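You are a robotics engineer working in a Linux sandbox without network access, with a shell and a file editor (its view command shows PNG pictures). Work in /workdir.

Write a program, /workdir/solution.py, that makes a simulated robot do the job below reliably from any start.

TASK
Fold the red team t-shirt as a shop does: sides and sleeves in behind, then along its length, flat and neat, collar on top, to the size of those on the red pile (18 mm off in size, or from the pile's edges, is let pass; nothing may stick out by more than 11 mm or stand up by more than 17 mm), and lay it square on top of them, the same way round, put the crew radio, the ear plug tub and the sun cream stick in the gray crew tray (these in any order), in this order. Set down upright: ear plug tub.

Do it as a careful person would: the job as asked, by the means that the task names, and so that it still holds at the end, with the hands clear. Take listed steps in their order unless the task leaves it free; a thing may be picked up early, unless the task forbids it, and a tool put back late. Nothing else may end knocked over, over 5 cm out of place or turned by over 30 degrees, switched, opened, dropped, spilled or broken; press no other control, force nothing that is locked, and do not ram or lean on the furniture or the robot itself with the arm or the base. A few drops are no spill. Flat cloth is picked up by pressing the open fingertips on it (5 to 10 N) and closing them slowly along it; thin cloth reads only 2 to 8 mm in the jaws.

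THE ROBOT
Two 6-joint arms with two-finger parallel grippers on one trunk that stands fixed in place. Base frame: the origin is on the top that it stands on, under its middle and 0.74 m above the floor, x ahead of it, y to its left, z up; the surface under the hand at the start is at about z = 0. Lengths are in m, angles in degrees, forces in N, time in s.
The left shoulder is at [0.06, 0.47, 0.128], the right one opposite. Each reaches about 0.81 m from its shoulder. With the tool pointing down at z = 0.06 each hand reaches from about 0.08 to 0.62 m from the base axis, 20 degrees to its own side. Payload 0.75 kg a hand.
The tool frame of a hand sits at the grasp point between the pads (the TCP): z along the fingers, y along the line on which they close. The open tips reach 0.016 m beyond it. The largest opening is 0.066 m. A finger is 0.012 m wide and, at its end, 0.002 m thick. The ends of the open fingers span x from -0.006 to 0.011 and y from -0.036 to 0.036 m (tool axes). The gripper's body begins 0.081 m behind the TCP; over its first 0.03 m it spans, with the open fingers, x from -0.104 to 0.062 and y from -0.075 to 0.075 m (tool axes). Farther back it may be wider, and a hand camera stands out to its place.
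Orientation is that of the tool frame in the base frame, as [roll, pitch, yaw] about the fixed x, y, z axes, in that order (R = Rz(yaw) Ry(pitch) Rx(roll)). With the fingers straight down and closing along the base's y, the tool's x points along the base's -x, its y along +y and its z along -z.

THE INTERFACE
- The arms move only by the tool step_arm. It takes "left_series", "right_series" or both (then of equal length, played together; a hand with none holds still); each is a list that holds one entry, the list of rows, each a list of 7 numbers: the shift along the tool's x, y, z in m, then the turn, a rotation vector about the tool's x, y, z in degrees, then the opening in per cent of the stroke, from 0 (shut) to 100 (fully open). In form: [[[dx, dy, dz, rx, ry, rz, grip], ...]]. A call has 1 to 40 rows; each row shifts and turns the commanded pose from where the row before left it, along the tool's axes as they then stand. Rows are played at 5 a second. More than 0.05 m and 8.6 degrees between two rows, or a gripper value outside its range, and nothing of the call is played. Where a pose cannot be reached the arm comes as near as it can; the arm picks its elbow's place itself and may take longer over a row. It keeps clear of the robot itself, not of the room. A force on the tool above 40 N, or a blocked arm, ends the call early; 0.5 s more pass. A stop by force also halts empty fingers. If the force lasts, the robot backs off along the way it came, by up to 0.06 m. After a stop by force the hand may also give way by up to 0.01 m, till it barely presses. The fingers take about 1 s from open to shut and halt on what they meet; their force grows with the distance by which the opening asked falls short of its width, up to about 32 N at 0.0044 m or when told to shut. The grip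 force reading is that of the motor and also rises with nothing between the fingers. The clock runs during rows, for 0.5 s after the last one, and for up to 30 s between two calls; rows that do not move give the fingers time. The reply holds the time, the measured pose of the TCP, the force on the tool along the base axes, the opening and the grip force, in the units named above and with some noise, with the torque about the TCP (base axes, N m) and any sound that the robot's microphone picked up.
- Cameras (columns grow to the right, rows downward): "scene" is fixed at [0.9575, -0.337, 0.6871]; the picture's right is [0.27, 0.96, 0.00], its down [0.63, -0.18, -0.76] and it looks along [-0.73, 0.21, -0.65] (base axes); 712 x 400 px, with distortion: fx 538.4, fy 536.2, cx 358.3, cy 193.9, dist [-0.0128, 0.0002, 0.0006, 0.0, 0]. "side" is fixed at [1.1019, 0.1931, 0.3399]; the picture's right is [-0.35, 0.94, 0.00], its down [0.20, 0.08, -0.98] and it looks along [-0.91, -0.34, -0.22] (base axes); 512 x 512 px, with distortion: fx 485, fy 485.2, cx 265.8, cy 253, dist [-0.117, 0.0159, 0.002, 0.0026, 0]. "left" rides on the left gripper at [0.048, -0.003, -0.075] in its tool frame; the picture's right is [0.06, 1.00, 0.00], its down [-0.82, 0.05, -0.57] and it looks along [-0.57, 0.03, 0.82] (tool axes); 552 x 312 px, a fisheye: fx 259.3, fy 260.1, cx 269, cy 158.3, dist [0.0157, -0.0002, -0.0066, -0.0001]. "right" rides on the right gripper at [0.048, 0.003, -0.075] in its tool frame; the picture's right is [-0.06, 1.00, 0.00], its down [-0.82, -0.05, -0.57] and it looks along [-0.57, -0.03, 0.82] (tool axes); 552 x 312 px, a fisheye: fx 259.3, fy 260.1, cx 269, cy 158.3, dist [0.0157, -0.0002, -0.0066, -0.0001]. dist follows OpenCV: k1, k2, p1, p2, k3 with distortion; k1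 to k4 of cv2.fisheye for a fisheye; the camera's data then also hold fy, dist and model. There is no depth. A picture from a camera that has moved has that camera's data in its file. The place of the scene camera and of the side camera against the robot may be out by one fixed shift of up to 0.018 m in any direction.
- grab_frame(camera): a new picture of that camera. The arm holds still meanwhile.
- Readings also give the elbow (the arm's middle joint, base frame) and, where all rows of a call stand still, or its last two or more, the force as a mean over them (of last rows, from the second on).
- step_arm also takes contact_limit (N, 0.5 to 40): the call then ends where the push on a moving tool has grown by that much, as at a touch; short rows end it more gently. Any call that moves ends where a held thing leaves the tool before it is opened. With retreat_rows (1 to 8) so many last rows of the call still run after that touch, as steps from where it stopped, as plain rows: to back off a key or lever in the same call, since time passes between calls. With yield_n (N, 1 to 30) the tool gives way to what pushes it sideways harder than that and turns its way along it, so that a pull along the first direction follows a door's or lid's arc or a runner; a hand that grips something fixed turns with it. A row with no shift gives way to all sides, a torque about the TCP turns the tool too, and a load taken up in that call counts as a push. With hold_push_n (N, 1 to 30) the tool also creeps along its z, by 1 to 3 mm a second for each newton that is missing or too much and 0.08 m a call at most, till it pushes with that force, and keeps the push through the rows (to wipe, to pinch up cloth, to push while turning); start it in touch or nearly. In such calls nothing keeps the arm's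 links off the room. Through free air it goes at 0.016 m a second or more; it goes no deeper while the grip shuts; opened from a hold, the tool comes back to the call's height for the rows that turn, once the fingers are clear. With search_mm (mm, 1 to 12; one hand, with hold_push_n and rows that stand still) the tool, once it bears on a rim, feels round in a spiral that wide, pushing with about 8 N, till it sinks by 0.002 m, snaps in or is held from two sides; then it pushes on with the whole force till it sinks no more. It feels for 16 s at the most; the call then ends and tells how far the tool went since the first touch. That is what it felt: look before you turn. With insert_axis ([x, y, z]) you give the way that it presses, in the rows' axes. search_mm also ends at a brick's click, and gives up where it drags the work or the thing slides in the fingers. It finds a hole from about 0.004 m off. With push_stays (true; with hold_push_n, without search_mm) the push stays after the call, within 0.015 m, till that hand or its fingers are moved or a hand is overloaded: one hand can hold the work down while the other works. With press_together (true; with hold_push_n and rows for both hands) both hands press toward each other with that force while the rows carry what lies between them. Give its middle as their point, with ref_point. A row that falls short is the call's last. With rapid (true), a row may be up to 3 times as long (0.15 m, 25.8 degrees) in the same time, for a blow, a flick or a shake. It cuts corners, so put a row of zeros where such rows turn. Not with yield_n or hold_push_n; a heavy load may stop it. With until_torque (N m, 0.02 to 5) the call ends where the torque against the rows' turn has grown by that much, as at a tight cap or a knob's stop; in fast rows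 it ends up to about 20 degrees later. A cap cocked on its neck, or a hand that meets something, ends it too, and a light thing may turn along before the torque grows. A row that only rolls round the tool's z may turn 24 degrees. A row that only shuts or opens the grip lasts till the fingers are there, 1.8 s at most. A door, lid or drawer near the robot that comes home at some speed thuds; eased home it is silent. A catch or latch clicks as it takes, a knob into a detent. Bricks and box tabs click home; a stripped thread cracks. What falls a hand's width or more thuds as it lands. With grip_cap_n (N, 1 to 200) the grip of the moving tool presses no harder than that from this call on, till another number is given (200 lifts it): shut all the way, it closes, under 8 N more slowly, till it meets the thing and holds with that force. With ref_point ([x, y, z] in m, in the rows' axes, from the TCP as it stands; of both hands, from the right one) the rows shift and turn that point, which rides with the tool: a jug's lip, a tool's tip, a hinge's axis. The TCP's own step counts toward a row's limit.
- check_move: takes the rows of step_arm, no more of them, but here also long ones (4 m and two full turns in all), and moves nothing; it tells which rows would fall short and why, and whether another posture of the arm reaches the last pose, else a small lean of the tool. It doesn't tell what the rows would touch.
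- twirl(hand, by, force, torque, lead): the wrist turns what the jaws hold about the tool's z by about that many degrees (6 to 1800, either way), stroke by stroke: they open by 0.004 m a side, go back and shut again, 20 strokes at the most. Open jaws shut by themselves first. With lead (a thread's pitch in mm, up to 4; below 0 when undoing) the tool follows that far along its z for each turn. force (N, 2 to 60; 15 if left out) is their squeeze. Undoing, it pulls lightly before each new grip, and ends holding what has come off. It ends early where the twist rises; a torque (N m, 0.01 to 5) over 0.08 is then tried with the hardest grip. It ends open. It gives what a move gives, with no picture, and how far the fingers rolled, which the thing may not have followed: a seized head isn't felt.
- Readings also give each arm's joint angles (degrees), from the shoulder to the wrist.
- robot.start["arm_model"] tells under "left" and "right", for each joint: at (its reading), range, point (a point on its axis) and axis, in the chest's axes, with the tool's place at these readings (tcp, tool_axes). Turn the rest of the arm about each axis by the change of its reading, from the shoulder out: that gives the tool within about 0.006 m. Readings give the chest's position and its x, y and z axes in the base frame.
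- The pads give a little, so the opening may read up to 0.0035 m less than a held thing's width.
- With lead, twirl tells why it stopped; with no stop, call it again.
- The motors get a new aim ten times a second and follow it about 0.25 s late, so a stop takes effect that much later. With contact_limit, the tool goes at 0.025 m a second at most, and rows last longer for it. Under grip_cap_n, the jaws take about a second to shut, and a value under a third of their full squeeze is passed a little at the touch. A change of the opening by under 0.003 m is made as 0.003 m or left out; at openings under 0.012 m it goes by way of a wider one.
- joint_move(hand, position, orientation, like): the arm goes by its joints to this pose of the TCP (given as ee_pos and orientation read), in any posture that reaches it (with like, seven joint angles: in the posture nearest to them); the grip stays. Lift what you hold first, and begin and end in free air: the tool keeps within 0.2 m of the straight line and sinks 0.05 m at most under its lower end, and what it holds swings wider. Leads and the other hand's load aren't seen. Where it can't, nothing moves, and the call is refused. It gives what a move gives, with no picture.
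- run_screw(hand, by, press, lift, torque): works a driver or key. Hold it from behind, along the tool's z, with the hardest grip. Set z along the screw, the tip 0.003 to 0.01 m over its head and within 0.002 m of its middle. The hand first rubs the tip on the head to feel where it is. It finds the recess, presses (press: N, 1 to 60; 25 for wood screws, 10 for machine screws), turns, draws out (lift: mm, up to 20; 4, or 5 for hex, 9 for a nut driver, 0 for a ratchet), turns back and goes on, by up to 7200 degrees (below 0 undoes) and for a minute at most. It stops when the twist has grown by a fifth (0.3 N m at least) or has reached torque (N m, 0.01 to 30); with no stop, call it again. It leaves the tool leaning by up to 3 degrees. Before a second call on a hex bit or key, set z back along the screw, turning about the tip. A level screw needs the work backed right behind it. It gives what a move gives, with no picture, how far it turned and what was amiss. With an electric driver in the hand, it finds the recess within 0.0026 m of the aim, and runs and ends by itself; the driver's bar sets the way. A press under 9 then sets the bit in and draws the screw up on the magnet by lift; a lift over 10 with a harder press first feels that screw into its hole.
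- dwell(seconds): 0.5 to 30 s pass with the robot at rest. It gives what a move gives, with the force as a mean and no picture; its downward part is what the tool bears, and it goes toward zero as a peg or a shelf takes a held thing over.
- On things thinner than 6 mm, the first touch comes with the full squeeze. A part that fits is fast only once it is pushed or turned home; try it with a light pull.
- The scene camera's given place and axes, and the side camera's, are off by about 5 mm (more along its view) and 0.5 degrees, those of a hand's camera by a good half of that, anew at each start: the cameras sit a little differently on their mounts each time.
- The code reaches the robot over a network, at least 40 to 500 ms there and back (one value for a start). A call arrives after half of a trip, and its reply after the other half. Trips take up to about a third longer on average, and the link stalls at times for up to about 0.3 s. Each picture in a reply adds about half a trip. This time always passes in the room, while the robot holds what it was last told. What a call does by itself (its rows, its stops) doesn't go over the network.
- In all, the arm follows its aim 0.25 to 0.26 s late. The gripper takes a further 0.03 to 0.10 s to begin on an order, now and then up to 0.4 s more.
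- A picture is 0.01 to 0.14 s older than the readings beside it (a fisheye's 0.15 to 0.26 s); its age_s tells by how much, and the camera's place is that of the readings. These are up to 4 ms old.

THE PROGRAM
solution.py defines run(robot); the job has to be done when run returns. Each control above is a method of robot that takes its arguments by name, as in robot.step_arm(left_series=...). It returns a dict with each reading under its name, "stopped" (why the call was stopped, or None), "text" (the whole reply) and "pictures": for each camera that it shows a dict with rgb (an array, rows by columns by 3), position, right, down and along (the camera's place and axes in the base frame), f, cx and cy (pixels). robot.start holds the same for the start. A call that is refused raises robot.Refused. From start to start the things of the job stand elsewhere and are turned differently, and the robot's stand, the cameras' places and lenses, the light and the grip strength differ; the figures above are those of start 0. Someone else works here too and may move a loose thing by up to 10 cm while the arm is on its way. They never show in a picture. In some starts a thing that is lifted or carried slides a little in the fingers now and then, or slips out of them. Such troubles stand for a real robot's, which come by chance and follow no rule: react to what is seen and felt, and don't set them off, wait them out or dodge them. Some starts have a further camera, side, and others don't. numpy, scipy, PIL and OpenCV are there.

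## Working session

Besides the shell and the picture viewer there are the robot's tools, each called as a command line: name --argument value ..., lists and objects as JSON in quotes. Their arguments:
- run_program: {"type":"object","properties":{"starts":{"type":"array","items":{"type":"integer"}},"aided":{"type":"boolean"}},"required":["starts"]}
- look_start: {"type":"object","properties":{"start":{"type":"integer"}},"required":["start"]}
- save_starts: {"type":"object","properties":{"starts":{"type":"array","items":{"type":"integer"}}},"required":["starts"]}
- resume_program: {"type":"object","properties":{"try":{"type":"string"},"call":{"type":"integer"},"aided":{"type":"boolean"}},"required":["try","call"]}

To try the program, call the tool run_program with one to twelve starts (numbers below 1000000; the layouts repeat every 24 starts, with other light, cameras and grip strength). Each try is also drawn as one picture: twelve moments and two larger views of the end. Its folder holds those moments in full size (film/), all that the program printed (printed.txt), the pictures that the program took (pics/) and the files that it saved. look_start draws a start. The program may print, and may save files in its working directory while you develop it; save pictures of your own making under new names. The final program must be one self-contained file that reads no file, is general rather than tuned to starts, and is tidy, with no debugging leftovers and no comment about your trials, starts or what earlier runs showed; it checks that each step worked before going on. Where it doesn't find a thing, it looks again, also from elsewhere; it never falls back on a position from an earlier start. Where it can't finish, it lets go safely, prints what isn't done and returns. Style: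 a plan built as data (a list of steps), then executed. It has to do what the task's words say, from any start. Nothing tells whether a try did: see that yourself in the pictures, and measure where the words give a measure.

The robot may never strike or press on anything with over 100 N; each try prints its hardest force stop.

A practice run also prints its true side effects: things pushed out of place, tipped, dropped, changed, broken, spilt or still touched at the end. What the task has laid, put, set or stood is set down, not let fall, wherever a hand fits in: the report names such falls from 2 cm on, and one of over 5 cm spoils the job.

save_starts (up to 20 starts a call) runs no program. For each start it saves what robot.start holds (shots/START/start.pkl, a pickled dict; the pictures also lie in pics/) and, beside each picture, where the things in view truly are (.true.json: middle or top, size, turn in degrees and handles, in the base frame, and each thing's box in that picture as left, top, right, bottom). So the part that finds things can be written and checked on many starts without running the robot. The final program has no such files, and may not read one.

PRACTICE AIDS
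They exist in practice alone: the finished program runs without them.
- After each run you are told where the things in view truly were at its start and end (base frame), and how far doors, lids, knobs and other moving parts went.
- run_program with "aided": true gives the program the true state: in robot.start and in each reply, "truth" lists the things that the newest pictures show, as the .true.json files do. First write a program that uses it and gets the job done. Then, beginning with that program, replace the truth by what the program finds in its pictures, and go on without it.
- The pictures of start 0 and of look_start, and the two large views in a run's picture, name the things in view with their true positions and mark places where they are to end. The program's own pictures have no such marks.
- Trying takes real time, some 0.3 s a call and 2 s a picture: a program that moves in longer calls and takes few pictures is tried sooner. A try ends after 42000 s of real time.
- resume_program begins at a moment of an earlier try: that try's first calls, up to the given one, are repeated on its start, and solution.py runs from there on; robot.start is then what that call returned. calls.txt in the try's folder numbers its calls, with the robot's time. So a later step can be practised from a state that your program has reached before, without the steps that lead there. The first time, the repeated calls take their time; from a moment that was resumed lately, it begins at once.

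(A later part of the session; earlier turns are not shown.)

```bash
cd /workdir; cat src/60_pile.py src/80_plan.py src/90_run.py; cat dev/runner.py dev/b.sh
```

```text
# ---------------------------------------------------------------- the pile
# The pile stands where only the left hand reaches. It is pushed to where both do, and back afterwards.

PILE_OUTLINE = prism([(-0.111, 0.094), (-0.088, 0.104), (0.02, 0.104), (0.110, 0.093), (0.116, 0.02), (0.106, -0.096),
                      (-0.04, -0.105), (-0.090, -0.104), (-0.100, -0.089), (-0.119, -0.089)], 0.008, 0.031)
PILE_HEIGHT = 0.041
PILE_OFFSET = 0.005             # of its outline's origin beyond the middle of its top
PILE_GAP = 0.025                # left between the shirt's fold and the pile
# A face to push on: the way in which that moves the pile, and how far from its middle the fingertips then are.
Face = namedtuple("Face", "way depth")
LEFT_FACE, RIGHT_FACE, NEAR_FACE, FAR_FACE = Face(-94, 0.099), Face(95, 0.099), Face(0, 0.122), Face(178, 0.127)
# A push: its length, the way's bend (1/m) at its start and end, and by how many degrees the way slants to the face.
Push = namedtuple("Push", "length first last slant")
PUSH_STATIONS = 10
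FETCHING_PUSH, RETURNING_PUSH = 0.12, 0.19      # the longest between two looks
TURNING_ARM = 0.011             # a push this far beside the middle bends the pile's way by 1/m
PUSH_LEANS = sorted(range(8, 51, 2), key=lambda lean: abs(lean - 28))
PILE_LOOKS = [(0.26, 0.45, 0.28, 0), (0.28, 0.28, 0.28, -10), (0.32, 0.58, 0.26, 10)]


def look_over(rig, frame, hand="left"):
    """A picture with all of the pile in it."""
    way = frame.at(0, 0) - rig.arms[hand].shoulder
    yaw, far = np.degrees(np.arctan2(way[1], way[0])), np.clip(np.hypot(*way[:2]) - 0.36, 0, 0.25)
    tip = frame.at(0, 0, 0.28 - 0.12 * far) - (0.08 + 0.36 * far) * heading(yaw)
    return look_from(rig, {hand: Pose(tip, tool_axes(yaw, 92 * far - 15), STROKE)})


def on_pile(shirt, pile):
    """The shirt as it would lie square on the pile."""
    return replace(shirt, frame=pile.shifted(-PILE_OFFSET - shirt.length / 2), level=PILE_HEIGHT)


def fit_pile(job, views, guess):
    """Fit the pile's frame, by the shirt's outline once that lies on top."""
    if not job.shirt.level:
        return fit_place(views, RED, PILE_OUTLINE, guess)
    fit = fit_shirt(views, on_pile(job.shirt, guess))
    return fit._replace(values=fit.values.frame.shifted(PILE_OFFSET + fit.values.length / 2))


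def find_pile(job):
    """Look down on the pile where it is thought to be, or else search for it."""
    rig = job.rig
    taken = [] if job.shirt.level else [job.shirt.outline()]
    for look in [None] * bool(job.pile) + PILE_LOOKS:
        guess = job.pile
        if look:
            views = look_from(rig, {"left": Pose(np.array(look[:3]), tool_axes(look[3], -10), STROKE)})
            guess, score = match_outline(views, RED, PILE_OUTLINE, range(-45, 46, 5), taken)
            if score < 0.45:
                continue
        fit = fit_pile(job, look_over(rig, guess), guess)
        if fit.seen > 0.45:
            job.pile = fit.values
            return job.pile
    raise Failed("the pile is not to be seen")


def note_pile(job):
    job.pile_home = find_pile(job)
    job.rig.park(["left"])


def pushed_along(pile, face, push):
    """The frames through which a push on one face moves the pile."""
    share = np.linspace(0, 1, PUSH_STATIONS + 1)
    yaws = pile.yaw + np.degrees(push.length * (push.first * share + (push.last - push.first) * share ** 2 / 2))
    way = np.radians((yaws[1:] + yaws[:-1]) / 2 + face.way + push.slant)
    x, y = np.cumsum(np.c_[[pile.x, pile.y], np.stack([np.cos(way), np.sin(way)]) * push.length / PUSH_STATIONS], 1)
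    return [Frame(*values) for values in zip(x, y, yaws)]


def plan_push(pile, face, cost):
    """The push whose frames have the least cost, the shorter and straighter the better."""
    def effort(values):
        push = Push(*values)
        return cost(pushed_along(pile, face, push)) + push.length * (1 + (push.first ** 2 + push.last ** 2) / 4 + push.slant ** 2 / 25)

    starts = [(length, first, last, 1) for length in np.arange(0.02, 0.55, 0.04) for first in (-3, -1, 1, 3) for last in (-3, -1, 1, 3)]
    bounds = [(0, 0.55), (-4, 4), (-4, 4), (-7, 7)]
    return Push(*optimize.minimize(effort, min(starts, key=effort), bounds=bounds, method="L-BFGS-B").x)


def at_face(job, hand, face, pile, aside, gap=0.0):
    """The pose with both open fingertips at the foot of a face, or None if that is out of reach."""
    arm, yaw = job.rig.arms[hand], pile.yaw + face.way
    tip = pile.at(0, 0, job.push_height) - (face.depth + gap) * heading(yaw) - aside * heading(yaw + 90)
    poses = (Pose(tip, tool_axes(yaw - 180, -lean) if face is FAR_FACE else tool_axes(yaw, lean), STROKE) for lean in PUSH_LEANS)
    return next(filter(arm.reaches, poses), None)


def push_pile(job, face, push, longest):
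    """Do the first part of a push, with the hand that gets farther, and look where the pile has got to."""
    rig, share = job.rig, min(1, longest / max(push.length, 0.001))
    push = push._replace(length=share * push.length, last=push.first + share * (push.last - push.first))
    frames = pushed_along(job.pile, face, push)
    best_aside = TURNING_ARM * (push.first + push.last) / 2 + face.depth * np.tan(np.radians(push.slant))
    for aside in np.clip(best_aside + np.array([0, -0.02, 0.02, -0.04, 0.04, -0.07, 0.07]), -0.05, 0.05):
        ways = {hand: list(takewhile(bool, [at_face(job, hand, face, frames[0], aside, 0.02)]
                                     + [at_face(job, hand, face, frame, aside) for frame in frames])) for hand in HANDS}
        hand = max(HANDS, key=lambda hand: len(ways[hand]))
        if len(ways[hand]) > 3:
            break
    else:
        raise Failed("no hand reaches the side of the pile")
    start, *way = ways[hand]
    if hand == "right":
        rig.park(["left"])
    rig.move({hand: [start._replace(tip=start.tip + 0.12 * UP), start._replace(tip=start.tip + 0.03 * UP)]}, speed=0.2)
    stop = rig.play(rig.route({hand: [start] + way}, speed=0.08))
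    if stop:
        job.push_height += 0.002
    tip = rig.where(hand).tip
    job.pile = frames[min(range(len(way)), key=lambda i: np.linalg.norm(way[i].tip - tip))]
    back = -0.02 * heading(job.pile.yaw + face.way)
    rig.move({hand: [Pose(tip + back + 0.008 * UP), Pose(tip + back + 0.12 * UP)]}, speed=0.2)
    if hand == "right" or stop:
        rig.park([hand])
    find_pile(job)


def off_by(pile, goal, along, aside, turned):
    """The squares of how far the pile is from a goal, each in units of what may pass."""
    return ((np.r_[goal.to_own(pile.at(0, 0)), pile.yaw - goal.yaw] / [along, aside, turned]) ** 2).sum()


def fetch_pile(job):
    """Push the pile round the gathered shirt till it stands in line with it, just beyond its fold."""
    shirt = job.shirt
    job.pile_home = find_pile(job)
    goal = shirt.frame.shifted(shirt.length + PILE_GAP + 0.118)
    keep_clear = points_along(shirt.outline()[:, :2], 40)

    def crowding(frames):
        room = min((np.abs(pile.to_own(keep_clear)) - [0.118, 0.105]).max(1).min() for pile in frames[2::2])
        return (max(0, 0.018 - room) / 0.003) ** 2

    def toward(goal, *passes):
        return lambda frames: off_by(frames[-1], goal, *passes) + crowding(frames)

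    corner = Frame(*goal.at(0.008, 0.265)[:2], goal.yaw + 4)
    for _ in range(16):
        along, aside = goal.to_own(job.pile.at(0, 0))
        if off_by(job.pile, goal, 0.025, 0.009, 5) < 1:
            return job.rig.park(["left"])
        if aside > 0.285:
            face, cost = LEFT_FACE, toward(corner, 0.04, 0.005, 4)
        elif aside > 0.22 and along < -0.005:
            face, cost = NEAR_FACE, toward(corner, 0.005, 0.03, 3)
        else:
            face, cost = LEFT_FACE if aside > 0 else RIGHT_FACE, toward(goal, 0.012, 0.004, 2)
        push_pile(job, face, plan_push(job.pile, face, cost), FETCHING_PUSH)
    raise Failed("the pile does not get in line with the shirt")


# The fold's way onto the pile: along the pile from its middle, and the height.
LAYING_STROKE = [(-0.145, 0.06), (-0.125, 0.11), (-0.08, 0.13), (0.0, 0.14), (0.055, 0.145), (0.085, 0.11), (0.102, 0.06)]


def lay_on_pile(job):
    """Draw the fold up over the pile to its far edge. The near edge smooths out the lower half."""
    rig, pile = job.rig, job.pile
    shirt = find_shirt(job, job.shirt)
    pinch(job, across(rig, shirt, shirt.frame, shirt.length - 0.014, CLOTH_Z + 0.004), 0.04)
    carry(rig, [across(rig, shirt, pile, along, z, 0.002) for along, z in LAYING_STROKE], speed=0.12)
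    leave_fold(rig, heading(pile.yaw))
    views = []
    for hand in HANDS:
        views += look_over(rig, pile, hand)
        rig.park([hand])
    fit = fit_shirt(views, on_pile(replace(shirt, edges=dict.fromkeys(shirt.edges, FOLDED_EDGE), skew=0), pile))
    job.shirt = fit.values
    corners = pile.shifted(-PILE_OFFSET).to_own(job.shirt.outline())
    if fit.seen < 0.5 or np.abs(np.r_[corners.max(0), -corners.min(0)] - [0.122, 0.1075] * 2).max() > 0.018:
        raise Failed("the shirt does not lie square on the pile")


def return_pile(job):
    home = job.pile_home

    def cost(frames):
        return off_by(frames[-1], home, 0.008, 0.008, 4)

    for _ in range(10):
        if cost([job.pile]) < 1:
            break
        beyond_reach = next((way for way in np.arange(0, 0.3, 0.01)
                             if at_face(job, "left", RIGHT_FACE, job.pile.shifted(0, way), 0, 0.02)), 0)
        if beyond_reach:
            face, push = RIGHT_FACE, Push(beyond_reach + 0.02, 0, 0, 5)
        else:
            choices = [(face, plan_push(job.pile, face, cost)) for face in (RIGHT_FACE, FAR_FACE, LEFT_FACE)]
            face, push = min(choices, key=lambda choice: cost(pushed_along(job.pile, *choice)))
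        if push.length < 0.006:
            break
        push_pile(job, face, push, RETURNING_PUSH)
    job.rig.park(["left"])
    if np.hypot(job.pile.x - home.x, job.pile.y - home.y) > 0.04 or abs(job.pile.yaw - home.yaw) > 25:
        raise Failed("the pile is not back in its place")


# ---------------------------------------------------------------- the plan

@dataclass
class Job:
    """The robot and what has been seen of the things."""
    rig: Rig
    shirt: Shirt = None
    pile: Frame = None
    pile_home: Frame = None
    push_height: float = 0.009      # of the fingertips; raised if they catch on the table
    tray: Frame = None
    places: dict = field(default_factory=dict)


Step = namedtuple("Step", "name what action arguments needs")

PLAN = [
    Step("shirt", "find the open shirt", find_open_shirt, (), None),
    Step("pile", "find the pile", note_pile, (), "shirt"),
    Step("right", "fold the right side and sleeve in behind", fold_side, (-1,), "pile"),
    Step("left", "fold the left side and sleeve in behind", fold_side, (1,), "right"),
    Step("length", "fold the shirt along its length", fold_length, (), "left"),
    Step("fetch", "bring the pile within reach of both hands", fetch_pile, (), "length"),
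    Step("lay", "lay the shirt square on the pile", lay_on_pile, (), "fetch"),
    Step("return", "push the pile back to its place", return_pile, (), "length"),
    Step("stick", "put the sun cream stick in the tray", put_in_tray, (STICK,), "shirt"),
    Step("tub", "stand the ear plug tub in the tray", put_in_tray, (TUB,), "shirt"),
    Step("radio", "put the crew radio in the tray", put_in_tray, (RADIO,), "shirt"),
    Step("tray", "see that all three are in the tray", check_tray, (), "shirt"),
]


def let_go(rig):
    """Lower what the hands hold, open them and bring them clear."""
    for hand, arm in rig.arms.items():
        try:
            if arm.pose.opening == 0 and rig.width(hand) >= CLOTH_IN_JAWS:
                rig.play(rig.route({hand: [Pose(arm.pose.tip * [1, 1, 0] + 0.01 * UP)]}, speed=0.05), contact_limit=12)
            raise_hand(rig, hand)
            rig.jump(hand, arm.rest_pose)
        except (Failed, rig.robot.Refused) as trouble:
            print(f"The {hand} hand could not be brought clear: {trouble}")


def perform(job, step, tries=3):
    try:
        step.action(job, *step.arguments)
    except Moved:
        if tries == 1:
            raise
        perform(job, step, tries - 1)


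def run(robot):
    job, done = Job(Rig(robot)), {None}
    for step in PLAN:
        if step.needs not in done:
            print(f"Not done: {step.what}")
            continue
        try:
            perform(job, step)
            done.add(step.name)
        except (Failed, robot.Refused) as trouble:
            print(f"Not done: {step.what} ({trouble})")
            let_go(job.rig)

# ======================= dev runner =======================
import pickle, json, time, sys
from numpy import array
np.set_printoptions(linewidth=200, suppress=True, precision=4)
T0 = time.time(); VIEWS = []; CK = None; ONLY = None; STOP = None; SNAP = True; VERBOSE = True; SIDES = ('length', 'lay')
LOG = open('log.txt', 'w')
def P(*a):
    print(*a, file=LOG, flush=True)
    if str(a[0]).startswith(('Not done', '== end', '   STOP', '   REFUSED')): print(*a, flush=True)
def mm(x): return np.round(np.asarray(x, float) * 1e3).astype(int).tolist()
def fr(f): return f'({f.x*1e3:.0f},{f.y*1e3:.0f},{f.yaw:.1f})' if f else 'None'
def sh(s): return f'{fr(s.frame)} len {s.length*1e3:.0f} skew {s.skew*1e3:.0f} ' + ' '.join(f'{k}:{mm(v)}' for k, v in s.edges.items())
class Counted:
    def __init__(s, robot, n=0): s._r = robot; s.n = n; s.start = robot.start; s.Refused = robot.Refused; s.truth = robot.start.get('truth')
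    def __getattr__(s, name):
        f = getattr(s._r, name)
        def g(*a, **k):
            s.n += 1
            try: r = f(*a, **k)
            except s._r.Refused as e: P('   REFUSED', name, e); raise
            if r.get('truth'): s.truth = r['truth']
            if r.get('stopped') or 'out of reach' in r['text']: P('   STOP', s.n, name, r.get('stopped'), '|', r['text'][:300].replace('\n', ' '))
            if r.get('sound') or r.get('heard'): P('   SOUND', s.n, r.get('sound') or r.get('heard'))
            return r
        return g
def say(rig, tag, hands=HANDS):
    L = rig.reply
    P(f"   {tag} #{rig.robot.n} t={L['time_s']:.1f} " + ' | '.join(f"{h[0]} {mm(rig.where(h).tip)} e{mm(rig.where(h).tip-rig.arms[h].pose.tip)} F{np.round(L[h+'_ft_force']).astype(int).tolist()} w{L[h+'_width']*1e3:.1f}" for h in hands))
def _wrap():
    g = globals()
    look0, play0, fs0, fp0, st0, mo0 = Rig.look, Rig.play, g['fit_shirt'], g['fit_place'], g['spot_thing'], g['match_outline']
    def look(rig, camera):
        v = look0(rig, camera); p, A = v.place(); c = dict(v.picture); c['position'] = p; c['right'], c['down'], c['along'] = A.T; c['name'] = camera; c['truth'] = rig.robot.truth; c['call'] = rig.robot.n
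        VIEWS.append(c); return v
    def play(rig, rows, **o):
        r = play0(rig, rows, **o)
        if VERBOSE and min(p[-1].tip[2] for p in rows.values()) < 0.075 or any(rig.arms[h].pose.opening == 0 for h in rows): say(rig, sys._getframe(3).f_code.co_name[:10] if sys._getframe(2).f_code.co_name == 'move' else sys._getframe(1).f_code.co_name[:10], list(rows))
        return r
    def fs(views, guess):
        f = fs0(views, guess); P(f'   shirt guess {sh(guess)}\n   shirt fit   {sh(f.values)} misfit {f.misfit:.1f} seen {f.seen:.2f} [view {len(VIEWS)-1}]'); return f
    def fp(views, colour, outline, guess):
        f = fp0(views, colour, outline, guess); P(f"   {'pile' if colour is RED else 'tray'} guess {fr(guess)} fit {fr(f.values)} misfit {f.misfit:.1f} seen {f.seen:.2f} [view {len(VIEWS)-1}]"); return f
    def st(view, thing):
        r = st0(view, thing); P(f"   spot {thing.name} {fr(r.frame) + ('' if r.shape is thing.shapes[0] else ' LYING') if r else None} [view {len(VIEWS)-1}]"); return r
    def mo(*a, **k):
        r = mo0(*a, **k); P(f'   match {fr(r[0])} {r[1]:.2f}'); return r
    Rig.look, Rig.play, g['fit_shirt'], g['fit_place'], g['spot_thing'], g['match_outline'] = look, play, fs, fp, st, mo
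def snap(rig, cams=('scene', 'side')):
    for c in cams:
        if c in rig.robot.start['pictures'] or c == 'scene':
            try: rig.look(c)
            except rig.robot.Refused: pass
def save(job, name, done):
    rig = job.rig
    with np.printoptions(precision=17, suppress=False):
        d = dict(call=rig.robot.n, done=sorted(x for x in done if x), scene=rig.scene_errors.tolist(), job={k: repr(getattr(job, k)) for k in ('shirt', 'pile', 'pile_home')})
    for h, a in rig.arms.items():
        d[h] = dict(errors=a.errors.tolist(), aim=[x.tolist() for x in a.aim], pose=[a.pose.tip.tolist(), a.pose.axes.tolist(), float(a.pose.opening)], trend=a.trend.tolist())
    json.dump(d, open(f'ck_{name}.json', 'w'))
def load(job, d):
    rig = job.rig; rig.scene_errors = np.array(d['scene'])
    for h, a in rig.arms.items():
        e = d[h]; a.errors = np.array(e['errors']); a.aim = tuple(np.array(x) for x in e['aim']); a.pose = Pose(np.array(e['pose'][0]), np.array(e['pose'][1]), e['pose'][2]); a.trend = np.array(e['trend']); a.aim_guessed = False
    for k, v in d['job'].items(): setattr(job, k, eval(v))
def truths(rig):
    for t in rig.robot.truth or []:
        if t['name'] == 'red team t-shirt': P('   TRUE shirt corners', [mm(p) for p in t['corners']], 'own', [mm(p) for p in t['own_corners']], 'neck', mm(t['neck']), 'top', t['top_z'])
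        elif any(k in t['name'] for k in ('folded', 'pile', 'tray', 'radio', 'tub', 'stick')) and 'centre' in t: P('   TRUE', t['name'], mm(t['centre']), t.get('yaw'), t.get('tilt', ''))
def run(robot):
    _wrap()
    job, done = Job(Rig(Counted(robot, CK['call'] if CK else 0))), {None}
    if CK: load(job, CK); done |= set(CK['done'])
    for step in PLAN:
        if step.name in done or (ONLY and step.name not in ONLY): continue
        if step.needs not in done and not ONLY: P('Not done:', step.what); continue
        P(f"== {step.name} t={job.rig.reply['time_s']:.0f} real={time.time()-T0:.0f} call={job.rig.robot.n}"); VIEWS.clear(); ok = True
        try:
            perform(job, step); done.add(step.name)
        except (Failed, robot.Refused) as trouble:
            P(f'Not done: {step.what} ({trouble})'); ok = False; snap(job.rig); let_go(job.rig)
        finally:
            if step.name in SIDES and job.shirt: sides(job)
            if SNAP and step.name not in ('shirt', 'pile', 'stick', 'tub', 'radio'): snap(job.rig); truths(job.rig)
            pickle.dump(VIEWS, open(step.name + '.pkl', 'wb')); save(job, step.name, done)
        if step.name == 'shirt' and ok: P('   open shirt', sh(job.shirt))
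        if step.name == STOP or (not ok and STOP): break
    P(f"== end t={job.rig.reply['time_s']:.0f} real={time.time()-T0:.0f} call={job.rig.robot.n}")
def sides(job, near=True):
    """low views of the shirt from both sides and from the collar end"""
    rig, s = job.rig, job.shirt; f = s.frame; z = s.level + 0.035
    mid = min(s.length, 0.3) / 2
    try:
        look_from(rig, {h: Pose(f.at(mid, a.side * 0.22, z + 0.12), tool_axes(f.yaw - 90 * a.side, 0), STROKE) for h, a in rig.arms.items()})
        look_from(rig, {h: Pose(f.at(mid, a.side * 0.19, z + 0.03), tool_axes(f.yaw - 90 * a.side, 25), STROKE) for h, a in rig.arms.items()})
        rig.move({h: [Pose(f.at(mid, a.side * 0.22, z + 0.14))] for h, a in rig.arms.items()}, speed=TRAVEL)
        rig.park()
        if s.level:
            look_from(rig, {'left': Pose(f.at(-0.10, 0, z + 0.1), tool_axes(f.yaw, 0), STROKE)})
            look_from(rig, {'left': Pose(f.at(-0.09, 0, z + 0.03), tool_axes(f.yaw, 22), STROKE)})
            rig.move({'left': [Pose(f.at(-0.09, 0, z + 0.15))]}, speed=TRAVEL); rig.park(['left'])
    except Failed as e: P('   sides failed', e)
#!/bin/bash
# b.sh 'settings' [checkpoint.json] [extra.py]
cd /workdir
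cat src/[0-9]*.py dev/runner.py > solution.py
if [ -n "$2" ]; then echo "CK = json.loads(r'''$(cat $2)''')" >> solution.py; python3 -c "import json;print('resume at call',json.load(open('$2'))['call'])"; fi
echo "$1" >> solution.py
if [ -n "$3" ]; then cat $3 >> solution.py; fi
python3 -m py_compile solution.py; date
```

```bash
cd /workdir; cat src/70_tray.py; cat dev/lg.sh dev/go.sh; sed -n 1,200p dev/dry.py
```

```text
# ---------------------------------------------------------------- the things for the tray

# A way in which a thing can rest: the corners of its coloured body and of its white cap, if it has one.
# What is not round from above has its length along u. grip_z is that of the fingertips over its foot.
Shape = namedtuple("Shape", "solids round grip_z")
# The slot is its place in the tray, whose u points away from the robot.
Thing = namedtuple("Thing", "name colour width force slot shapes")
Place = namedtuple("Place", "frame shape")


def rounded_box(half_length, half_width, corner):
    return np.array([(u * (half_length - corner * a), v * (half_width - corner * b))
                     for u, v in ((1, 1), (1, -1), (-1, -1), (-1, 1)) for a, b in ((1, 0), (0, 1))[::u * v]])


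def solid(corners, low, high):
    return np.array([(*corner[:2], z) for corner in corners for z in (low, high)])


def capped_cylinder(radius, cap_radius, cap_z, height, grip_z):
    """Its shapes, upright and lying."""
    circle = np.array([heading(angle) for angle in range(0, 360, 15)])
    solids = [solid(radius * circle, 0, cap_z), solid(cap_radius * circle, cap_z, height)]
    return [Shape(solids, True, grip_z), Shape([s[:, ::-1] + [-height / 2, 0, cap_radius] for s in solids], False, 0.005)]


STICK = Thing("sun cream stick", ORANGE, 0.035, 12, (-0.045, -0.048), capped_cylinder(0.017, 0.018, 0.054, 0.07, 0.022))
TUB = Thing("ear plug tub", BLUE, 0.041, 12, (0.042, -0.044), capped_cylinder(0.0197, 0.021, 0.029, 0.045, 0.012))
RADIO = Thing("crew radio", YELLOW, 0.052, 25, (0, 0.032), [Shape([solid(rounded_box(0.045, 0.026, 0.006), 0.002, 0.027)], False, 0.005)])
THINGS = (STICK, TUB, RADIO)
TRAY_OUTLINE = prism(rounded_box(0.089, 0.089, 0.008), 0.026, 0.03)
TRAY_HEIGHT, TRAY_FLOOR, TRAY_INSIDE = 0.03, 0.004, 0.087
TRAY_LOOKS = [(0.26, -0.35, 0.28, 0, -10), (0.40, -0.30, 0.26, 0, 0), (0.30, -0.15, 0.28, 0, -10),
              (0.32, -0.50, 0.28, 0, -10), (0.44, -0.48, 0.24, 80, 0), (0.16, -0.30, 0.26, 0, -10)]


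def solids_at(place):
    return [np.c_[place.frame.to_table(points[:, :2]), points[:, 2]] for points in place.shape.solids]


def top_of(place):
    return max(points[:, 2].max() for points in place.shape.solids)


def silhouette(view, place):
    """How much of each pixel a thing's coloured body would cover."""
    canvas = np.zeros(2 * np.array(view.rgb.shape[:2]), np.uint8)
    for points, shade in sorted(zip(solids_at(place), (255, 0)), key=lambda s: -np.linalg.norm(s[0].mean(0) - view.place()[0])):
        cv2.fillConvexPoly(canvas, cv2.convexHull(np.round(32 * view.pixels(points) + 8).astype(np.int32)), shade, shift=4)
    return cv2.resize(canvas, view.rgb.shape[1::-1], interpolation=cv2.INTER_AREA) / np.float32(255)


def fit_silhouette(view, patch, shape, yaw):
    """The place at which the shape covers a patch of the picture best, and how well, 1 at best."""
    open_to_view = patch | (view.hsv[..., 2] > 0.2)

    def middle(image):
        return view.on_level(view.rays(ndimage.center_of_mass(image)[::-1]), shape.solids[0][:, 2].mean())[0]

    spot = target = middle(patch)
    for _ in range(3):
        drawn = silhouette(view, Place(Frame(*spot, yaw), shape))
        if drawn.any():
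            spot = spot + 0.8 * (target - middle(drawn))

    def place(x):
        return Place(Frame(*(spot + x[:2] / 200), yaw + (0 if shape.round else 15 * x[2])), shape)

    def misfit(x):
        drawn = silhouette(view, place(x))
        return -drawn[patch].sum() / (patch.sum() + drawn[open_to_view].sum() - drawn[patch].sum())

    best = optimize.minimize(misfit, np.zeros(3), method="Nelder-Mead",
                             options={"initial_simplex": np.eye(4, 3), "xatol": 0.05, "fatol": 0.003})
    return place(best.x), -best.fun


def spot_thing(view, thing):
    """Where and how the thing rests in this view, or None."""
    labels, count = ndimage.label(view.mask(thing.colour))
    patches = []
    for patch in (labels == label for label in range(1, count + 1)):
        points = view.on_level(view.rays(np.argwhere(patch)[:, ::-1]), 0.02)
        if len(points) > 50 and np.ptp(points, axis=0).max() < 0.15 and np.linalg.norm(points.mean(0) - [0.3, -0.3]) < 0.45:
            patches.append(patch)
    fits = []
    for shape in thing.shapes:
        yaws = [0] if shape.round else range(0, 180 * len(shape.solids), 60)
        fits += [fit_silhouette(view, patch, shape, yaw) for patch in patches for yaw in yaws]
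        if any(match > 0.8 for _, match in fits):
            break
    return max((fit for fit in fits if fit[1] > 0.6), key=lambda fit: fit[1], default=[None])[0]


def spot_tray(view):
    rough, score = match_outline([view], GRAY, TRAY_OUTLINE, range(-45, 45, 5))
    fit = fit_place([view], GRAY, TRAY_OUTLINE, rough)
    return fit.values if score > 0.3 and fit.seen > 0.6 else None


def survey(job, sought):
    """Look from one place after another till the tray and the sought thing have been seen."""
    job.tray = job.places[sought.name] = None
    for x, y, z, yaw, lean in TRAY_LOOKS:
        view, = look_from(job.rig, {"right": Pose(np.array([x, y, z]), tool_axes(yaw, lean), STROKE)})
        job.tray = job.tray or spot_tray(view)
        for thing in THINGS:
            job.places[thing.name] = spot_thing(view, thing) or job.places.get(thing.name)
        if job.tray and job.places[sought.name]:
            return job.places[sought.name]
    raise Failed(f"the {sought.name if job.tray else 'tray'} is not to be seen")


def in_tray(job, place):
    return np.abs(job.tray.to_own(np.vstack(solids_at(place)))).max() < TRAY_INSIDE


def obstacles(job, thing):
    """Points round the tray and round each of the other things, with their heights."""
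    others = [job.places[other.name] for other in THINGS if other is not thing and job.places.get(other.name)]
    return [(points_along(placed(TRAY_OUTLINE, job.tray)[:, :2]), TRAY_HEIGHT)] + [
        (points_along(cv2.convexHull(np.vstack(solids_at(place))[:, :2].astype(np.float32))[:, 0], 30), top_of(place) + TRAY_FLOOR)
        for place in others]


def gap(points, others):
    return np.linalg.norm(points[:, None, :2] - others[:, :2], axis=-1).min()


def hand_yaw(job, thing, place):
    """The yaw at which the open fingers have most room round the thing, and the hand reaches it well."""
    arm, frame = job.rig.arms["right"], place.frame
    if not place.shape.round:
        return (frame.yaw + 70) % 180 - 70

    def merit(yaw):
        fingers = Frame(frame.x, frame.y, yaw).to_table([(0, 0.036), (0, -0.036), (0, 0.052), (0, -0.052)])
        room = min(0.022, *(gap(fingers, points) for points, _ in obstacles(job, thing)))
        return room - arm.lean_to_reach(frame.at(0, 0, 0.04), yaw) / 3000 - abs(yaw - 15) / 3e4
    return max(range(-60, 91, 10), key=merit)


def holds(rig, thing):
    return -0.007 < rig.width("right") - thing.width < 0.005


def take(job, thing):
    """Grip the thing, once a last look from close by has it where it was.

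    Gives the hand's pose as it would be with the thing on the bare table, or None.
    """
    rig, arm, place = job.rig, job.rig.arms["right"], job.places[thing.name]
    for _ in range(4):
        yaw = hand_yaw(job, thing, place)
        lean = arm.lean_to_reach(place.frame.at(0, 0, 0.04), yaw)
        above = Pose(place.frame.at(0, 0, max(top_of(place) + 0.03, 0.09)) - 0.035 * heading(yaw), tool_axes(yaw, lean), STROKE)
        rig.move({"right": [above._replace(tip=above.tip + 0.03 * UP)]}, speed=TRAVEL)
        expected, place = place, spot_thing(*look_from(rig, {"right": above}), thing)
        if not place:
            return None
        job.places[thing.name] = place
        if np.linalg.norm(place.frame.at(0, 0) - expected.frame.at(0, 0)) < 0.015 and place.shape is expected.shape:
            break
    yaw = yaw if place.shape.round else hand_yaw(job, thing, place)
    floor = TRAY_FLOOR if in_tray(job, place) else 0
    axes = tool_axes(yaw, lean)
    grip = Pose(place.frame.at(0, 0, floor + place.shape.grip_z) + (0.002 + 0.012 * np.tan(np.radians(lean))) * heading(yaw), axes, STROKE)
    rig.move({"right": [grip._replace(tip=grip.tip + (top_of(place) + 0.015 - place.shape.grip_z) * UP), grip]}, speed=0.07, rest=1)
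    rig.run({"right": [grip._replace(opening=0)] * 3}, grip_cap_n=thing.force)
    return grip._replace(tip=grip.tip - floor * UP, opening=0) if holds(rig, thing) else None


def set_down(job, thing, grip):
    """Carry the thing just high enough to its slot, and set it on the tray's floor."""
    rig, place = job.rig, job.places[thing.name]
    slot = job.tray.shifted(*thing.slot)
    rotation = turn(UP * (hand_yaw(job, thing, place._replace(frame=slot)) - np.degrees(np.arctan2(-grip.axes[0, 1], grip.axes[1, 1]))))
    goal = Pose(slot.at(0, 0, TRAY_FLOOR) + rotation @ (grip.tip - place.frame.at(0, 0)), rotation @ grip.axes, 0)
    way = np.linspace(place.frame.at(0, 0), slot.at(0, 0), 20)
    lift = 0.016 + max([TRAY_HEIGHT] + [height for points, height in obstacles(job, thing) if gap(way, points) < thing.width / 2 + 0.014])
    rig.move({"right": [grip._replace(tip=grip.tip + lift * UP)]}, speed=0.08)
    rig.move({"right": [goal._replace(tip=goal.tip + (lift - TRAY_FLOOR) * UP)]}, speed=0.12, rest=1)
    if holds(rig, thing):
        rig.move({"right": [goal._replace(tip=goal.tip - 0.002 * UP)]}, speed=0.05, rest=2)


def raise_hand(rig, hand):
    """Open the fingers just enough and go straight up."""
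    arm = rig.arms[hand]
    rig.move({hand: [Pose(None, None, max(arm.pose.opening, min(rig.width(hand) + 0.018, STROKE)))]}, rest=2)
    rig.move({hand: [Pose(np.array([*arm.pose.tip[:2], max(arm.pose.tip[2], 0.12)]))]}, speed=0.12)


def put_in_tray(job, thing):
    rig = job.rig
    for _ in range(6):
        if in_tray(job, survey(job, thing)):
            return
        try:
            grip = take(job, thing)
            if grip:
                set_down(job, thing, grip)
            raise_hand(rig, "right")
        except Failed as trouble:
            print(f"{thing.name}: {trouble}; trying again")
            raise_hand(rig, "right")
            rig.jump("right", rig.arms["right"].rest_pose)
    raise Failed(f"the {thing.name} does not stay in the fingers or in the tray")


def check_tray(job):
    for thing in THINGS:
        put_in_tray(job, thing)


#!/bin/bash
# compact log of a run folder (default newest)
cd /workdir; D=${1:-runs/$(ls runs | tail -1)}
grep -v "TRUE \(crew\|ear\|sun\|gray\)\|push_pile\|shirt guess\|draw_near" $D/log.txt | cut -c1-190 | sed '/== stick/q' | awk '/^== /{s=$2} !(/TRUE folded/ && s!="lay" && s!="return" && s!="fetch") && !(/TRUE shirt/ && s=="fetch")'
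#!/bin/bash
# go.sh cols H items... : show the newest run
cd /workdir; date; R=$(ls runs | tail -1 | cut -c1-3); rm -f view/a.png; python3 dev/sv.py $R "$@"
import glob, json, sys, os
exec(''.join(open(f).read() for f in sorted(glob.glob('/workdir/src/[0-9]*.py'))))
np.set_printoptions(linewidth=200, suppress=True, precision=3)
LIM = np.array([(-175, 175), (-104, 70), (2, 178), (-175, 175), (-105, 126), (-175, 175)])
def layout(s):
    T = sum((json.load(open(f))['things'] for f in glob.glob(f'/workdir/shots/{s}/pics/*.true.json')), [])
    sh = [t for t in T if t['name'] == 'red team t-shirt'][0]; p = max((t for t in T if 'folded' in t['name']), key=lambda t: t['centre'][2], default={'centre': {0: (.33,.53), 3: (.40,.48), 7: (.45,.5), 9: (.37,.53), 11: (.4,.5), 14: (.35,.42), 21: (.36,.52)}.get(s), 'yaw': {0: 117, 9: 72}.get(s, 95)})
    return Frame(sh['own_corners'][0][0] - SHIRT_LENGTH, sh['centre'][1], 0), Frame(*p['centre'][:2], p['yaw'] - 90), T
class Dry(Rig):
    def __init__(s):
        s.arms = {n: Arm(n) for n in HANDS}; s.log = []
        for a in s.arms.values(): a.pose = a.rest_pose; a.aim_guessed = False
    def where(s, h): p = s.arms[h].pose; return p._replace(tip=p.tip)
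    def width(s, h): return 0.006
    def jump(s, h, p): s.arms[h].pose = p
    def look(s, c): return None
    def play(s, rows, **o):
        for h, poses in rows.items():
            a = s.arms[h]
            for p in poses:
                r = a.within_reach(p); q = a.joints_for(r); s.log.append((h, q, np.linalg.norm(turn_of(r.axes.T @ p.axes)), r)); a.pose = r
def find_shirt(job, expected): job.shirt = expected; return expected
def find_pile(job):
    global PUSHES; look_over(job.rig, job.pile); PUSHES.append(f'({job.pile.x:.2f},{job.pile.y:.2f},{job.pile.yaw:.0f})'); return job.pile
PUSHES = []
def feel_table(rig): return dict.fromkeys(HANDS, 0.004)
def check_unmoved(job, views): pass
def fit_shirt(views, guess): return Fit(guess, 0.5, 1)
if __name__ == '__main__':
  for s in (list(map(int, sys.argv[1:])) or range(24)):
    F, Pl, T = layout(s); job = Job(Dry(), Shirt(F), Pl, Pl); out = []
    for step in PLAN:
        if step.name in ('shirt', 'pile', 'stick', 'tub', 'radio', 'tray'): continue
        job.rig.log = []
        try: step.action(job, *step.arguments)
        except Failed as e: out.append(f'{step.name} FAILED {e}'); break
        for h in HANDS:
            L = [l for l in job.rig.log if l[0] == h]
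            if not L: continue
            Q = np.array([l[1] for l in L]); m = np.minimum(Q - LIM[:, 0], LIM[:, 1] - Q).min(0); tilt = max(l[2] for l in L); jumpq = np.abs(np.diff(Q, axis=0)).max() if len(Q) > 1 else 0
            base = min(np.hypot(*(l[3].tip - .1 * l[3].axes[:, 2] - job.rig.arms[h].shoulder)[:2]) + 10 * max(0, l[3].tip[2] - .07) for l in L)
            if base < .185: out.append(f'{step.name}/{h[0]} base {base:.3f}')
            if m.min() < 2 or tilt > 30 or jumpq > 25: out.append(f'{step.name}/{h[0]} q{m.argmin()+1}:{m.min():.0f} tilt {tilt:.0f} dq {jumpq:.0f}')
        if step.name in ('length',): out.append(f'pkg({job.shirt.frame.x:.3f},{job.shirt.frame.y:.3f})')
        if step.name in ('fetch', 'return'): out.append('\n    ' + step.name + ''.join(PUSHES)); PUSHES.clear()
    print(s, f'x0 {F.x:.3f} y {F.y:.2f} pile({Pl.x:.3f},{Pl.y:.3f},{Pl.yaw:.0f})', '; '.join(out), flush=True)
```

```bash
cd /workdir; ls runs | tail -12; sed -n '/== fetch/,/== stick/p' runs/054_start128/log.txt | grep -v "TRUE \(crew\|ear\|sun\|gray\)\|shirt guess" | cut -c1-200
```

```text
043_start101
044_start101
045_start105
046_start105
047_start105
048_start105
049_start105
050_start105
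051_start122
052_start128
053_start128
054_start128
== fetch t=149 real=467 call=92
   pile guess (355,474,-20.9) fit (354,473,-20.9) misfit 0.9 seen 0.95 [view 0]
   push_pile #95 t=158.4 l [364, 599, 39] e[0, -1, 0] F[1, 0, 2] w66.0
   push_pile #96 t=161.9 l [309, 462, 11] e[4, 5, 2] F[4, 5, 3] w65.8
   pile guess (341,355,-0.7) fit (342,353,0.5) misfit 0.6 seen 0.92 [view 1]
   push_pile #100 t=170.8 l [328, 472, 40] e[0, 0, 1] F[1, 0, 3] w66.0
   push_pile #101 t=174.4 l [330, 395, 11] e[2, 5, 2] F[-7, 6, 13] w66.0
   pile guess (348,297,3.6) fit (352,288,4.3) misfit 0.6 seen 0.89 [view 2]
   push_pile #105 t=182.5 l [210, 278, 39] e[0, -1, 0] F[-1, -1, 2] w66.0
   push_pile #106 t=186.0 l [348, 291, 7] e[-2, -1, -2] F[-4, 3, 2] w66.0
   pile guess (472,296,2.9) fit (470,294,2.0) misfit 0.7 seen 0.92 [view 3]
   push_pile #110 t=193.1 l [330, 278, 40] e[1, -2, 1] F[1, -1, 4] w66.0
   push_pile #111 t=196.6 l [365, 279, 8] e[-1, -1, -1] F[-4, 3, 0] w66.0
   pile guess (486,295,2.6) fit (486,294,0.4) misfit 0.9 seen 0.94 [view 4]
   push_pile #115 t=204.7 l [491, 414, 39] e[-1, 1, 0] F[1, 0, 3] w66.0
   push_pile #116 t=208.2 l [498, 290, 16] e[13, 17, 7] F[-4, 8, 10] w66.0
   pile guess (482,186,0.4) fit (493,182,2.2) misfit 1.7 seen 0.82 [view 5]
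   push_pile #120 t=216.6 l [508, 300, 39] e[0, -1, 0] F[2, -1, 2] w66.0
   push_pile #121 t=220.1 l [512, 174, 15] e[13, 14, 6] F[-5, 8, 10] w66.0
   pile guess (481,75,-1.0) fit (493,68,0.8) misfit 2.2 seen 0.79 [view 6]
   push_pile #125 t=227.7 l [524, 186, 39] e[1, 1, 0] F[2, 0, 3] w66.0
   push_pile #126 t=231.2 l [524, 133, 12] e[5, 4, 3] F[-9, 6, 3] w66.0
   pile guess (486,36,-1.3) fit (490,26,-0.5) misfit 2.2 seen 0.82 [view 7]
   TRUE shirt corners [[337, 143, 15], [132, 151, 12], [129, -66, 5], [331, -67, 8]] own [[285, -9, 1], [278, 80, 1], [191, -9, 9], [210, 78, 18]] neck [115, 40, 2] top 0.043
   TRUE folded team t-shirt [497, 29, 31] 91.0 0
   TRUE folded team t-shirt [498, 34, 10] 90.0 0
== lay t=238 real=558 call=132
   shirt fit   (90,42,-1.4) len 241 skew 1 -1:[107, 109, 102] 1:[106, 112, 101] misfit 1.3 seen 1.00 [view 1]
   match (100,45,-1.4) 0.73
   pinch #140 t=247.1 l [320, 115, 27] e[1, -2, -2] F[1, 0, 2] w40.0 | r [314, -46, 33] e[-1, 0, 4] F[2, 1, 3] w39.8
   work_cloth #141 t=251.4 l [318, 115, 16] e[-1, -2, 1] F[0, -2, -4] w6.2 | r [315, -45, 19] e[0, 0, 4] F[1, 2, -4] w5.2
   work_cloth #142 t=256.3 l [590, 104, 62] e[-3, -5, 2] F[1, -2, 3] w6.2 | r [585, -55, 63] e[-6, 3, 3] F[-14, -7, 1] w5.2
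   shirt fit   (356,30,0.4) len 246 skew 3 -1:[110, 111, 92] 1:[115, 100, 98] misfit 1.7 seen 0.83 [view 6]
   TRUE shirt corners [[618, 135, 51], [397, 143, 42], [384, -75, 45], [614, -75, 58]] own [[386, -20, 52], [394, 78, 51], [460, -17, 54], [478, 69, 50]] neck [388, 25, 50] top 0.07
== return t=293 real=747 call=166
   push_pile #168 t=298.2 r [508, -93, 44] e[0, -1, 5] F[1, 2, 2] w65.5
   push_pile #169 t=303.3 r [487, 91, 17] e[9, -6, 8] F[3, 0, 5] w65.5
   shirt fit   (344,196,-3.4) len 247 skew -1 -1:[114, 104, 92] 1:[111, 109, 89] misfit 0.6 seen 0.74 [view 0]
   push_pile #175 t=316.7 r [482, 70, 41] e[-2, 1, 2] F[-2, -2, 2] w65.5
   push_pile #176 t=318.8 r [485, 103, 14] e[3, -1, 5] F[-9, -9, 4] w65.8
   shirt fit   (348,213,-3.6) len 245 skew 2 -1:[113, 106, 98] 1:[112, 107, 98] misfit 0.7 seen 0.77 [view 1]
   push_pile #181 t=331.4 l [468, 85, 37] e[1, -1, -2] F[-10, 11, -1] w65.5
   push_pile #182 t=334.9 l [463, 128, 15] e[0, -7, 6] F[12, -14, 4] w65.5
   shirt fit   (347,252,-6.4) len 245 skew -2 -1:[111, 103, 94] 1:[107, 109, 91] misfit 0.8 seen 0.76 [view 2]
   push_pile #186 t=346.4 l [500, 116, 43] e[3, -2, 4] F[1, -1, 3] w65.5
   push_pile #187 t=351.9 l [465, 323, 7] e[1, -5, -2] F[10, -6, -2] w65.5
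   shirt fit   (314,411,8.8) len 245 skew 2 -1:[110, 105, 100] 1:[109, 107, 99] misfit 0.8 seen 0.81 [view 3]
   push_pile #191 t=361.2 l [593, 399, 37] e[1, 1, -2] F[1, -1, 2] w65.5
   push_pile #192 t=364.7 l [450, 367, 6] e[4, 0, -3] F[11, -2, -2] w65.5
   shirt fit   (206,462,-9.1) len 247 skew 2 -1:[111, 103, 101] 1:[110, 106, 99] misfit 0.6 seen 0.85 [view 4]
   push_pile #196 t=373.1 l [277, 325, 37] e[3, -2, -2] F[1, -1, 3] w65.5
   push_pile #197 t=376.6 l [274, 392, 7] e[2, -3, -2] F[3, -6, -2] w65.5
   shirt fit   (216,520,-15.8) len 247 skew 3 -1:[110, 105, 100] 1:[110, 106, 100] misfit 0.5 seen 0.89 [view 5]
   push_pile #201 t=386.8 l [413, 586, 38] e[3, 0, -1] F[2, 0, 3] w65.5
   push_pile #202 t=390.3 l [407, 559, 8] e[3, 4, -1] F[3, 4, 0] w65.8
   shirt fit   (214,510,-16.7) len 247 skew 5 -1:[110, 105, 97] 1:[110, 105, 97] misfit 0.5 seen 0.76 [view 6]
   push_pile #206 t=400.6 l [267, 366, 37] e[3, 0, -2] F[1, 0, 3] w65.5
   push_pile #207 t=404.1 l [270, 394, 8] e[2, -3, -1] F[4, -5, -2] w65.5
   shirt fit   (218,525,-18.9) len 247 skew 3 -1:[110, 104, 101] 1:[109, 107, 100] misfit 0.4 seen 0.88 [view 7]
   TRUE shirt corners [[290, 629, 40], [206, 427, 45], [421, 350, 58], [497, 547, 51]] own [[225, 479, 52], [266, 569, 51], [296, 456, 54], [342, 531, 50]] neck [243, 520, 50] top 0.07
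   TRUE folded team t-shirt [346, 486, 31] 72.0 0
   TRUE folded team t-shirt [347, 486, 10] 69.0 0
== stick t=411 real=1129 call=213
```

```bash
cd /workdir; sed -n '/== fetch/,/== stick/p' runs/050_start105/log.txt | grep -v "TRUE \(crew\|ear\|sun\|gray\)\|shirt guess" | cut -c1-200; cat runs/054_start128/printed.txt | tail -20
```

```text
== fetch t=167 real=700 call=108
   pile guess (370,525,-17.3) fit (370,526,-16.9) misfit 0.9 seen 0.88 [view 0]
   push_pile #111 t=174.6 l [377, 655, 7] e[-1, 0, 2] F[1, 1, 3] w65.8
   push_pile #112 t=179.2 l [328, 487, 8] e[3, 8, 3] F[3, 7, 5] w65.8
   push_pile #113 t=180.2 l [327, 477, 9] e[3, 6, 4] F[5, 6, 3] w65.8
   pile guess (365,377,5.2) fit (366,370,4.3) misfit 0.7 seen 0.93 [view 1]
   push_pile #117 t=188.9 l [348, 492, 9] e[1, -1, 4] F[1, 1, 3] w65.8
   push_pile #118 t=192.1 l [353, 430, 9] e[3, 6, 4] F[3, 4, 3] w65.6
   push_pile #119 t=193.1 l [354, 426, 9] e[4, 7, 4] F[3, 5, 4] w65.8
   pile guess (373,323,6.3) fit (376,320,6.7) misfit 0.6 seen 0.92 [view 2]
   push_pile #123 t=200.8 l [234, 304, 7] e[-1, 0, 2] F[1, -1, 4] w65.8
   push_pile #124 t=204.0 l [358, 321, 5] e[-1, 0, 0] F[-5, 1, 1] w65.8
   push_pile #125 t=205.0 l [360, 321, 5] e[-1, 0, 0] F[-5, 3, 1] w65.8
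   pile guess (481,333,6.0) fit (480,328,4.9) misfit 0.7 seen 0.94 [view 3]
   push_pile #129 t=212.7 l [478, 452, 7] e[-1, 2, 2] F[1, 0, 2] w65.8
   push_pile #130 t=215.9 l [483, 283, 6] e[0, 2, 1] F[-7, 3, 2] w65.8
   push_pile #131 t=216.9 l [483, 280, 6] e[0, 2, 1] F[-7, 2, 1] w65.8
   pile guess (483,178,4.4) fit (484,173,2.7) misfit 0.9 seen 0.86 [view 4]
   push_pile #135 t=224.8 l [486, 295, 7] e[0, 0, 2] F[1, -1, 3] w65.8
   push_pile #136 t=228.0 l [491, 153, 10] e[6, 7, 5] F[-7, 6, 4] w65.8
   push_pile #137 t=229.0 l [491, 147, 10] e[6, 8, 5] F[-7, 6, 5] w65.8
   pile guess (482,44,2.0) fit (486,41,1.4) misfit 1.1 seen 0.84 [view 5]
== lay t=235 real=796 call=143
   shirt fit   (95,31,2.1) len 244 skew -2 -1:[105, 111, 98] 1:[99, 122, 93] misfit 1.7 seen 0.89 [view 1]
   shirt fit   (95,43,-5.0) len 249 skew -10 -1:[110, 107, 87] 1:[98, 131, 75] misfit 0.6 seen 0.45 [view 3]
   pinch #150 t=243.7 l [323, 111, 31] e[0, -1, 2] F[1, 0, 3] w39.6 | r [327, -41, 28] e[-1, -2, -1] F[1, 1, 3] w40.0
   pinch #151 t=248.1 l [321, 111, 16] e[-2, -1, 1] F[0, -1, -6] w5.5 | r [329, -37, 17] e[0, 2, 2] F[0, 2, -4] w6.4
   carry #152 t=252.7 l [584, 116, 62] e[-2, -2, 2] F[-13, 5, 0] w5.5 | r [588, -33, 63] e[-2, 4, 3] F[-2, 0, 1] w6.4
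   shirt fit   (351,33,3.0) len 257 skew 2 -1:[119, 101, 88] 1:[111, 115, 81] misfit 0.7 seen 0.51 [view 4]
== return t=280 real=1057 call=172
   push_pile #174 t=285.6 r [502, -80, 7] e[0, 0, 2] F[1, 2, 3] w65.6
   push_pile #175 t=288.8 r [485, 85, 8] e[6, -3, 3] F[-3, -3, 3] w65.6
   push_pile #176 t=289.8 r [484, 89, 8] e[5, -3, 3] F[-7, -8, 3] w65.6
   pile guess (464,190,1.4) fit (479,190,-2.6) misfit 1.4 seen 0.47 [view 0]
   push_pile #182 t=302.7 r [468, 68, 6] e[1, 0, 1] F[-2, -3, 5] w65.6
   push_pile #183 t=304.3 r [469, 115, 8] e[5, -3, 3] F[-9, -11, 4] w65.6
   push_pile #184 t=305.3 r [470, 119, 8] e[6, -3, 3] F[-10, -12, 3] w65.6
   pile guess (476,220,-2.6) fit (480,219,-6.1) misfit 1.8 seen 0.52 [view 1]
   push_pile #189 t=317.2 l [468, 98, 8] e[1, 0, 3] F[-4, 4, 1] w66.0
   push_pile #190 t=320.4 l [464, 262, 5] e[0, -2, 0] F[10, -9, -2] w66.0
   push_pile #191 t=321.6 l [463, 263, 6] e[0, -3, 1] F[10, -8, -2] w66.0
   pile guess (442,363,12.7) fit (457,365,9.8) misfit 2.2 seen 0.58 [view 2]
   push_pile #195 t=332.8 l [487, 247, 6] e[3, 1, 1] F[1, -2, 2] w66.0
   push_pile #196 t=335.9 l [420, 402, 6] e[0, -3, 1] F[8, -4, -3] w66.0
   push_pile #197 t=336.9 l [420, 405, 6] e[0, -3, 1] F[7, -6, -3] w66.0
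   pile guess (410,507,2.5) fit (424,506,-0.9) misfit 1.9 seen 0.55 [view 3]
   push_pile #201 t=345.0 l [562, 448, 7] e[4, -2, 2] F[3, 0, 3] w66.0
   push_pile #202 t=348.3 l [463, 443, 6] e[0, 0, 1] F[12, -2, -2] w66.0
   push_pile #203 t=349.3 l [463, 443, 6] e[-1, 0, 1] F[11, -2, -2] w66.0
   pile guess (366,524,-14.7) fit (357,522,-12.5) misfit 2.1 seen 0.53 [view 4]
   push_pile #207 t=356.7 l [285, 411, 7] e[-1, 1, 2] F[1, 0, 3] w66.0
   push_pile #208 t=359.9 l [290, 443, 6] e[1, -1, 1] F[3, -3, -1] w66.0
   push_pile #209 t=360.9 l [290, 443, 6] e[1, -1, 1] F[4, -4, 0] w66.0
   pile guess (360,532,-15.0) fit (358,532,-16.2) misfit 3.1 seen 0.54 [view 5]
== stick t=367 real=1441 call=215
== end t=568 real=1270 call=310
```

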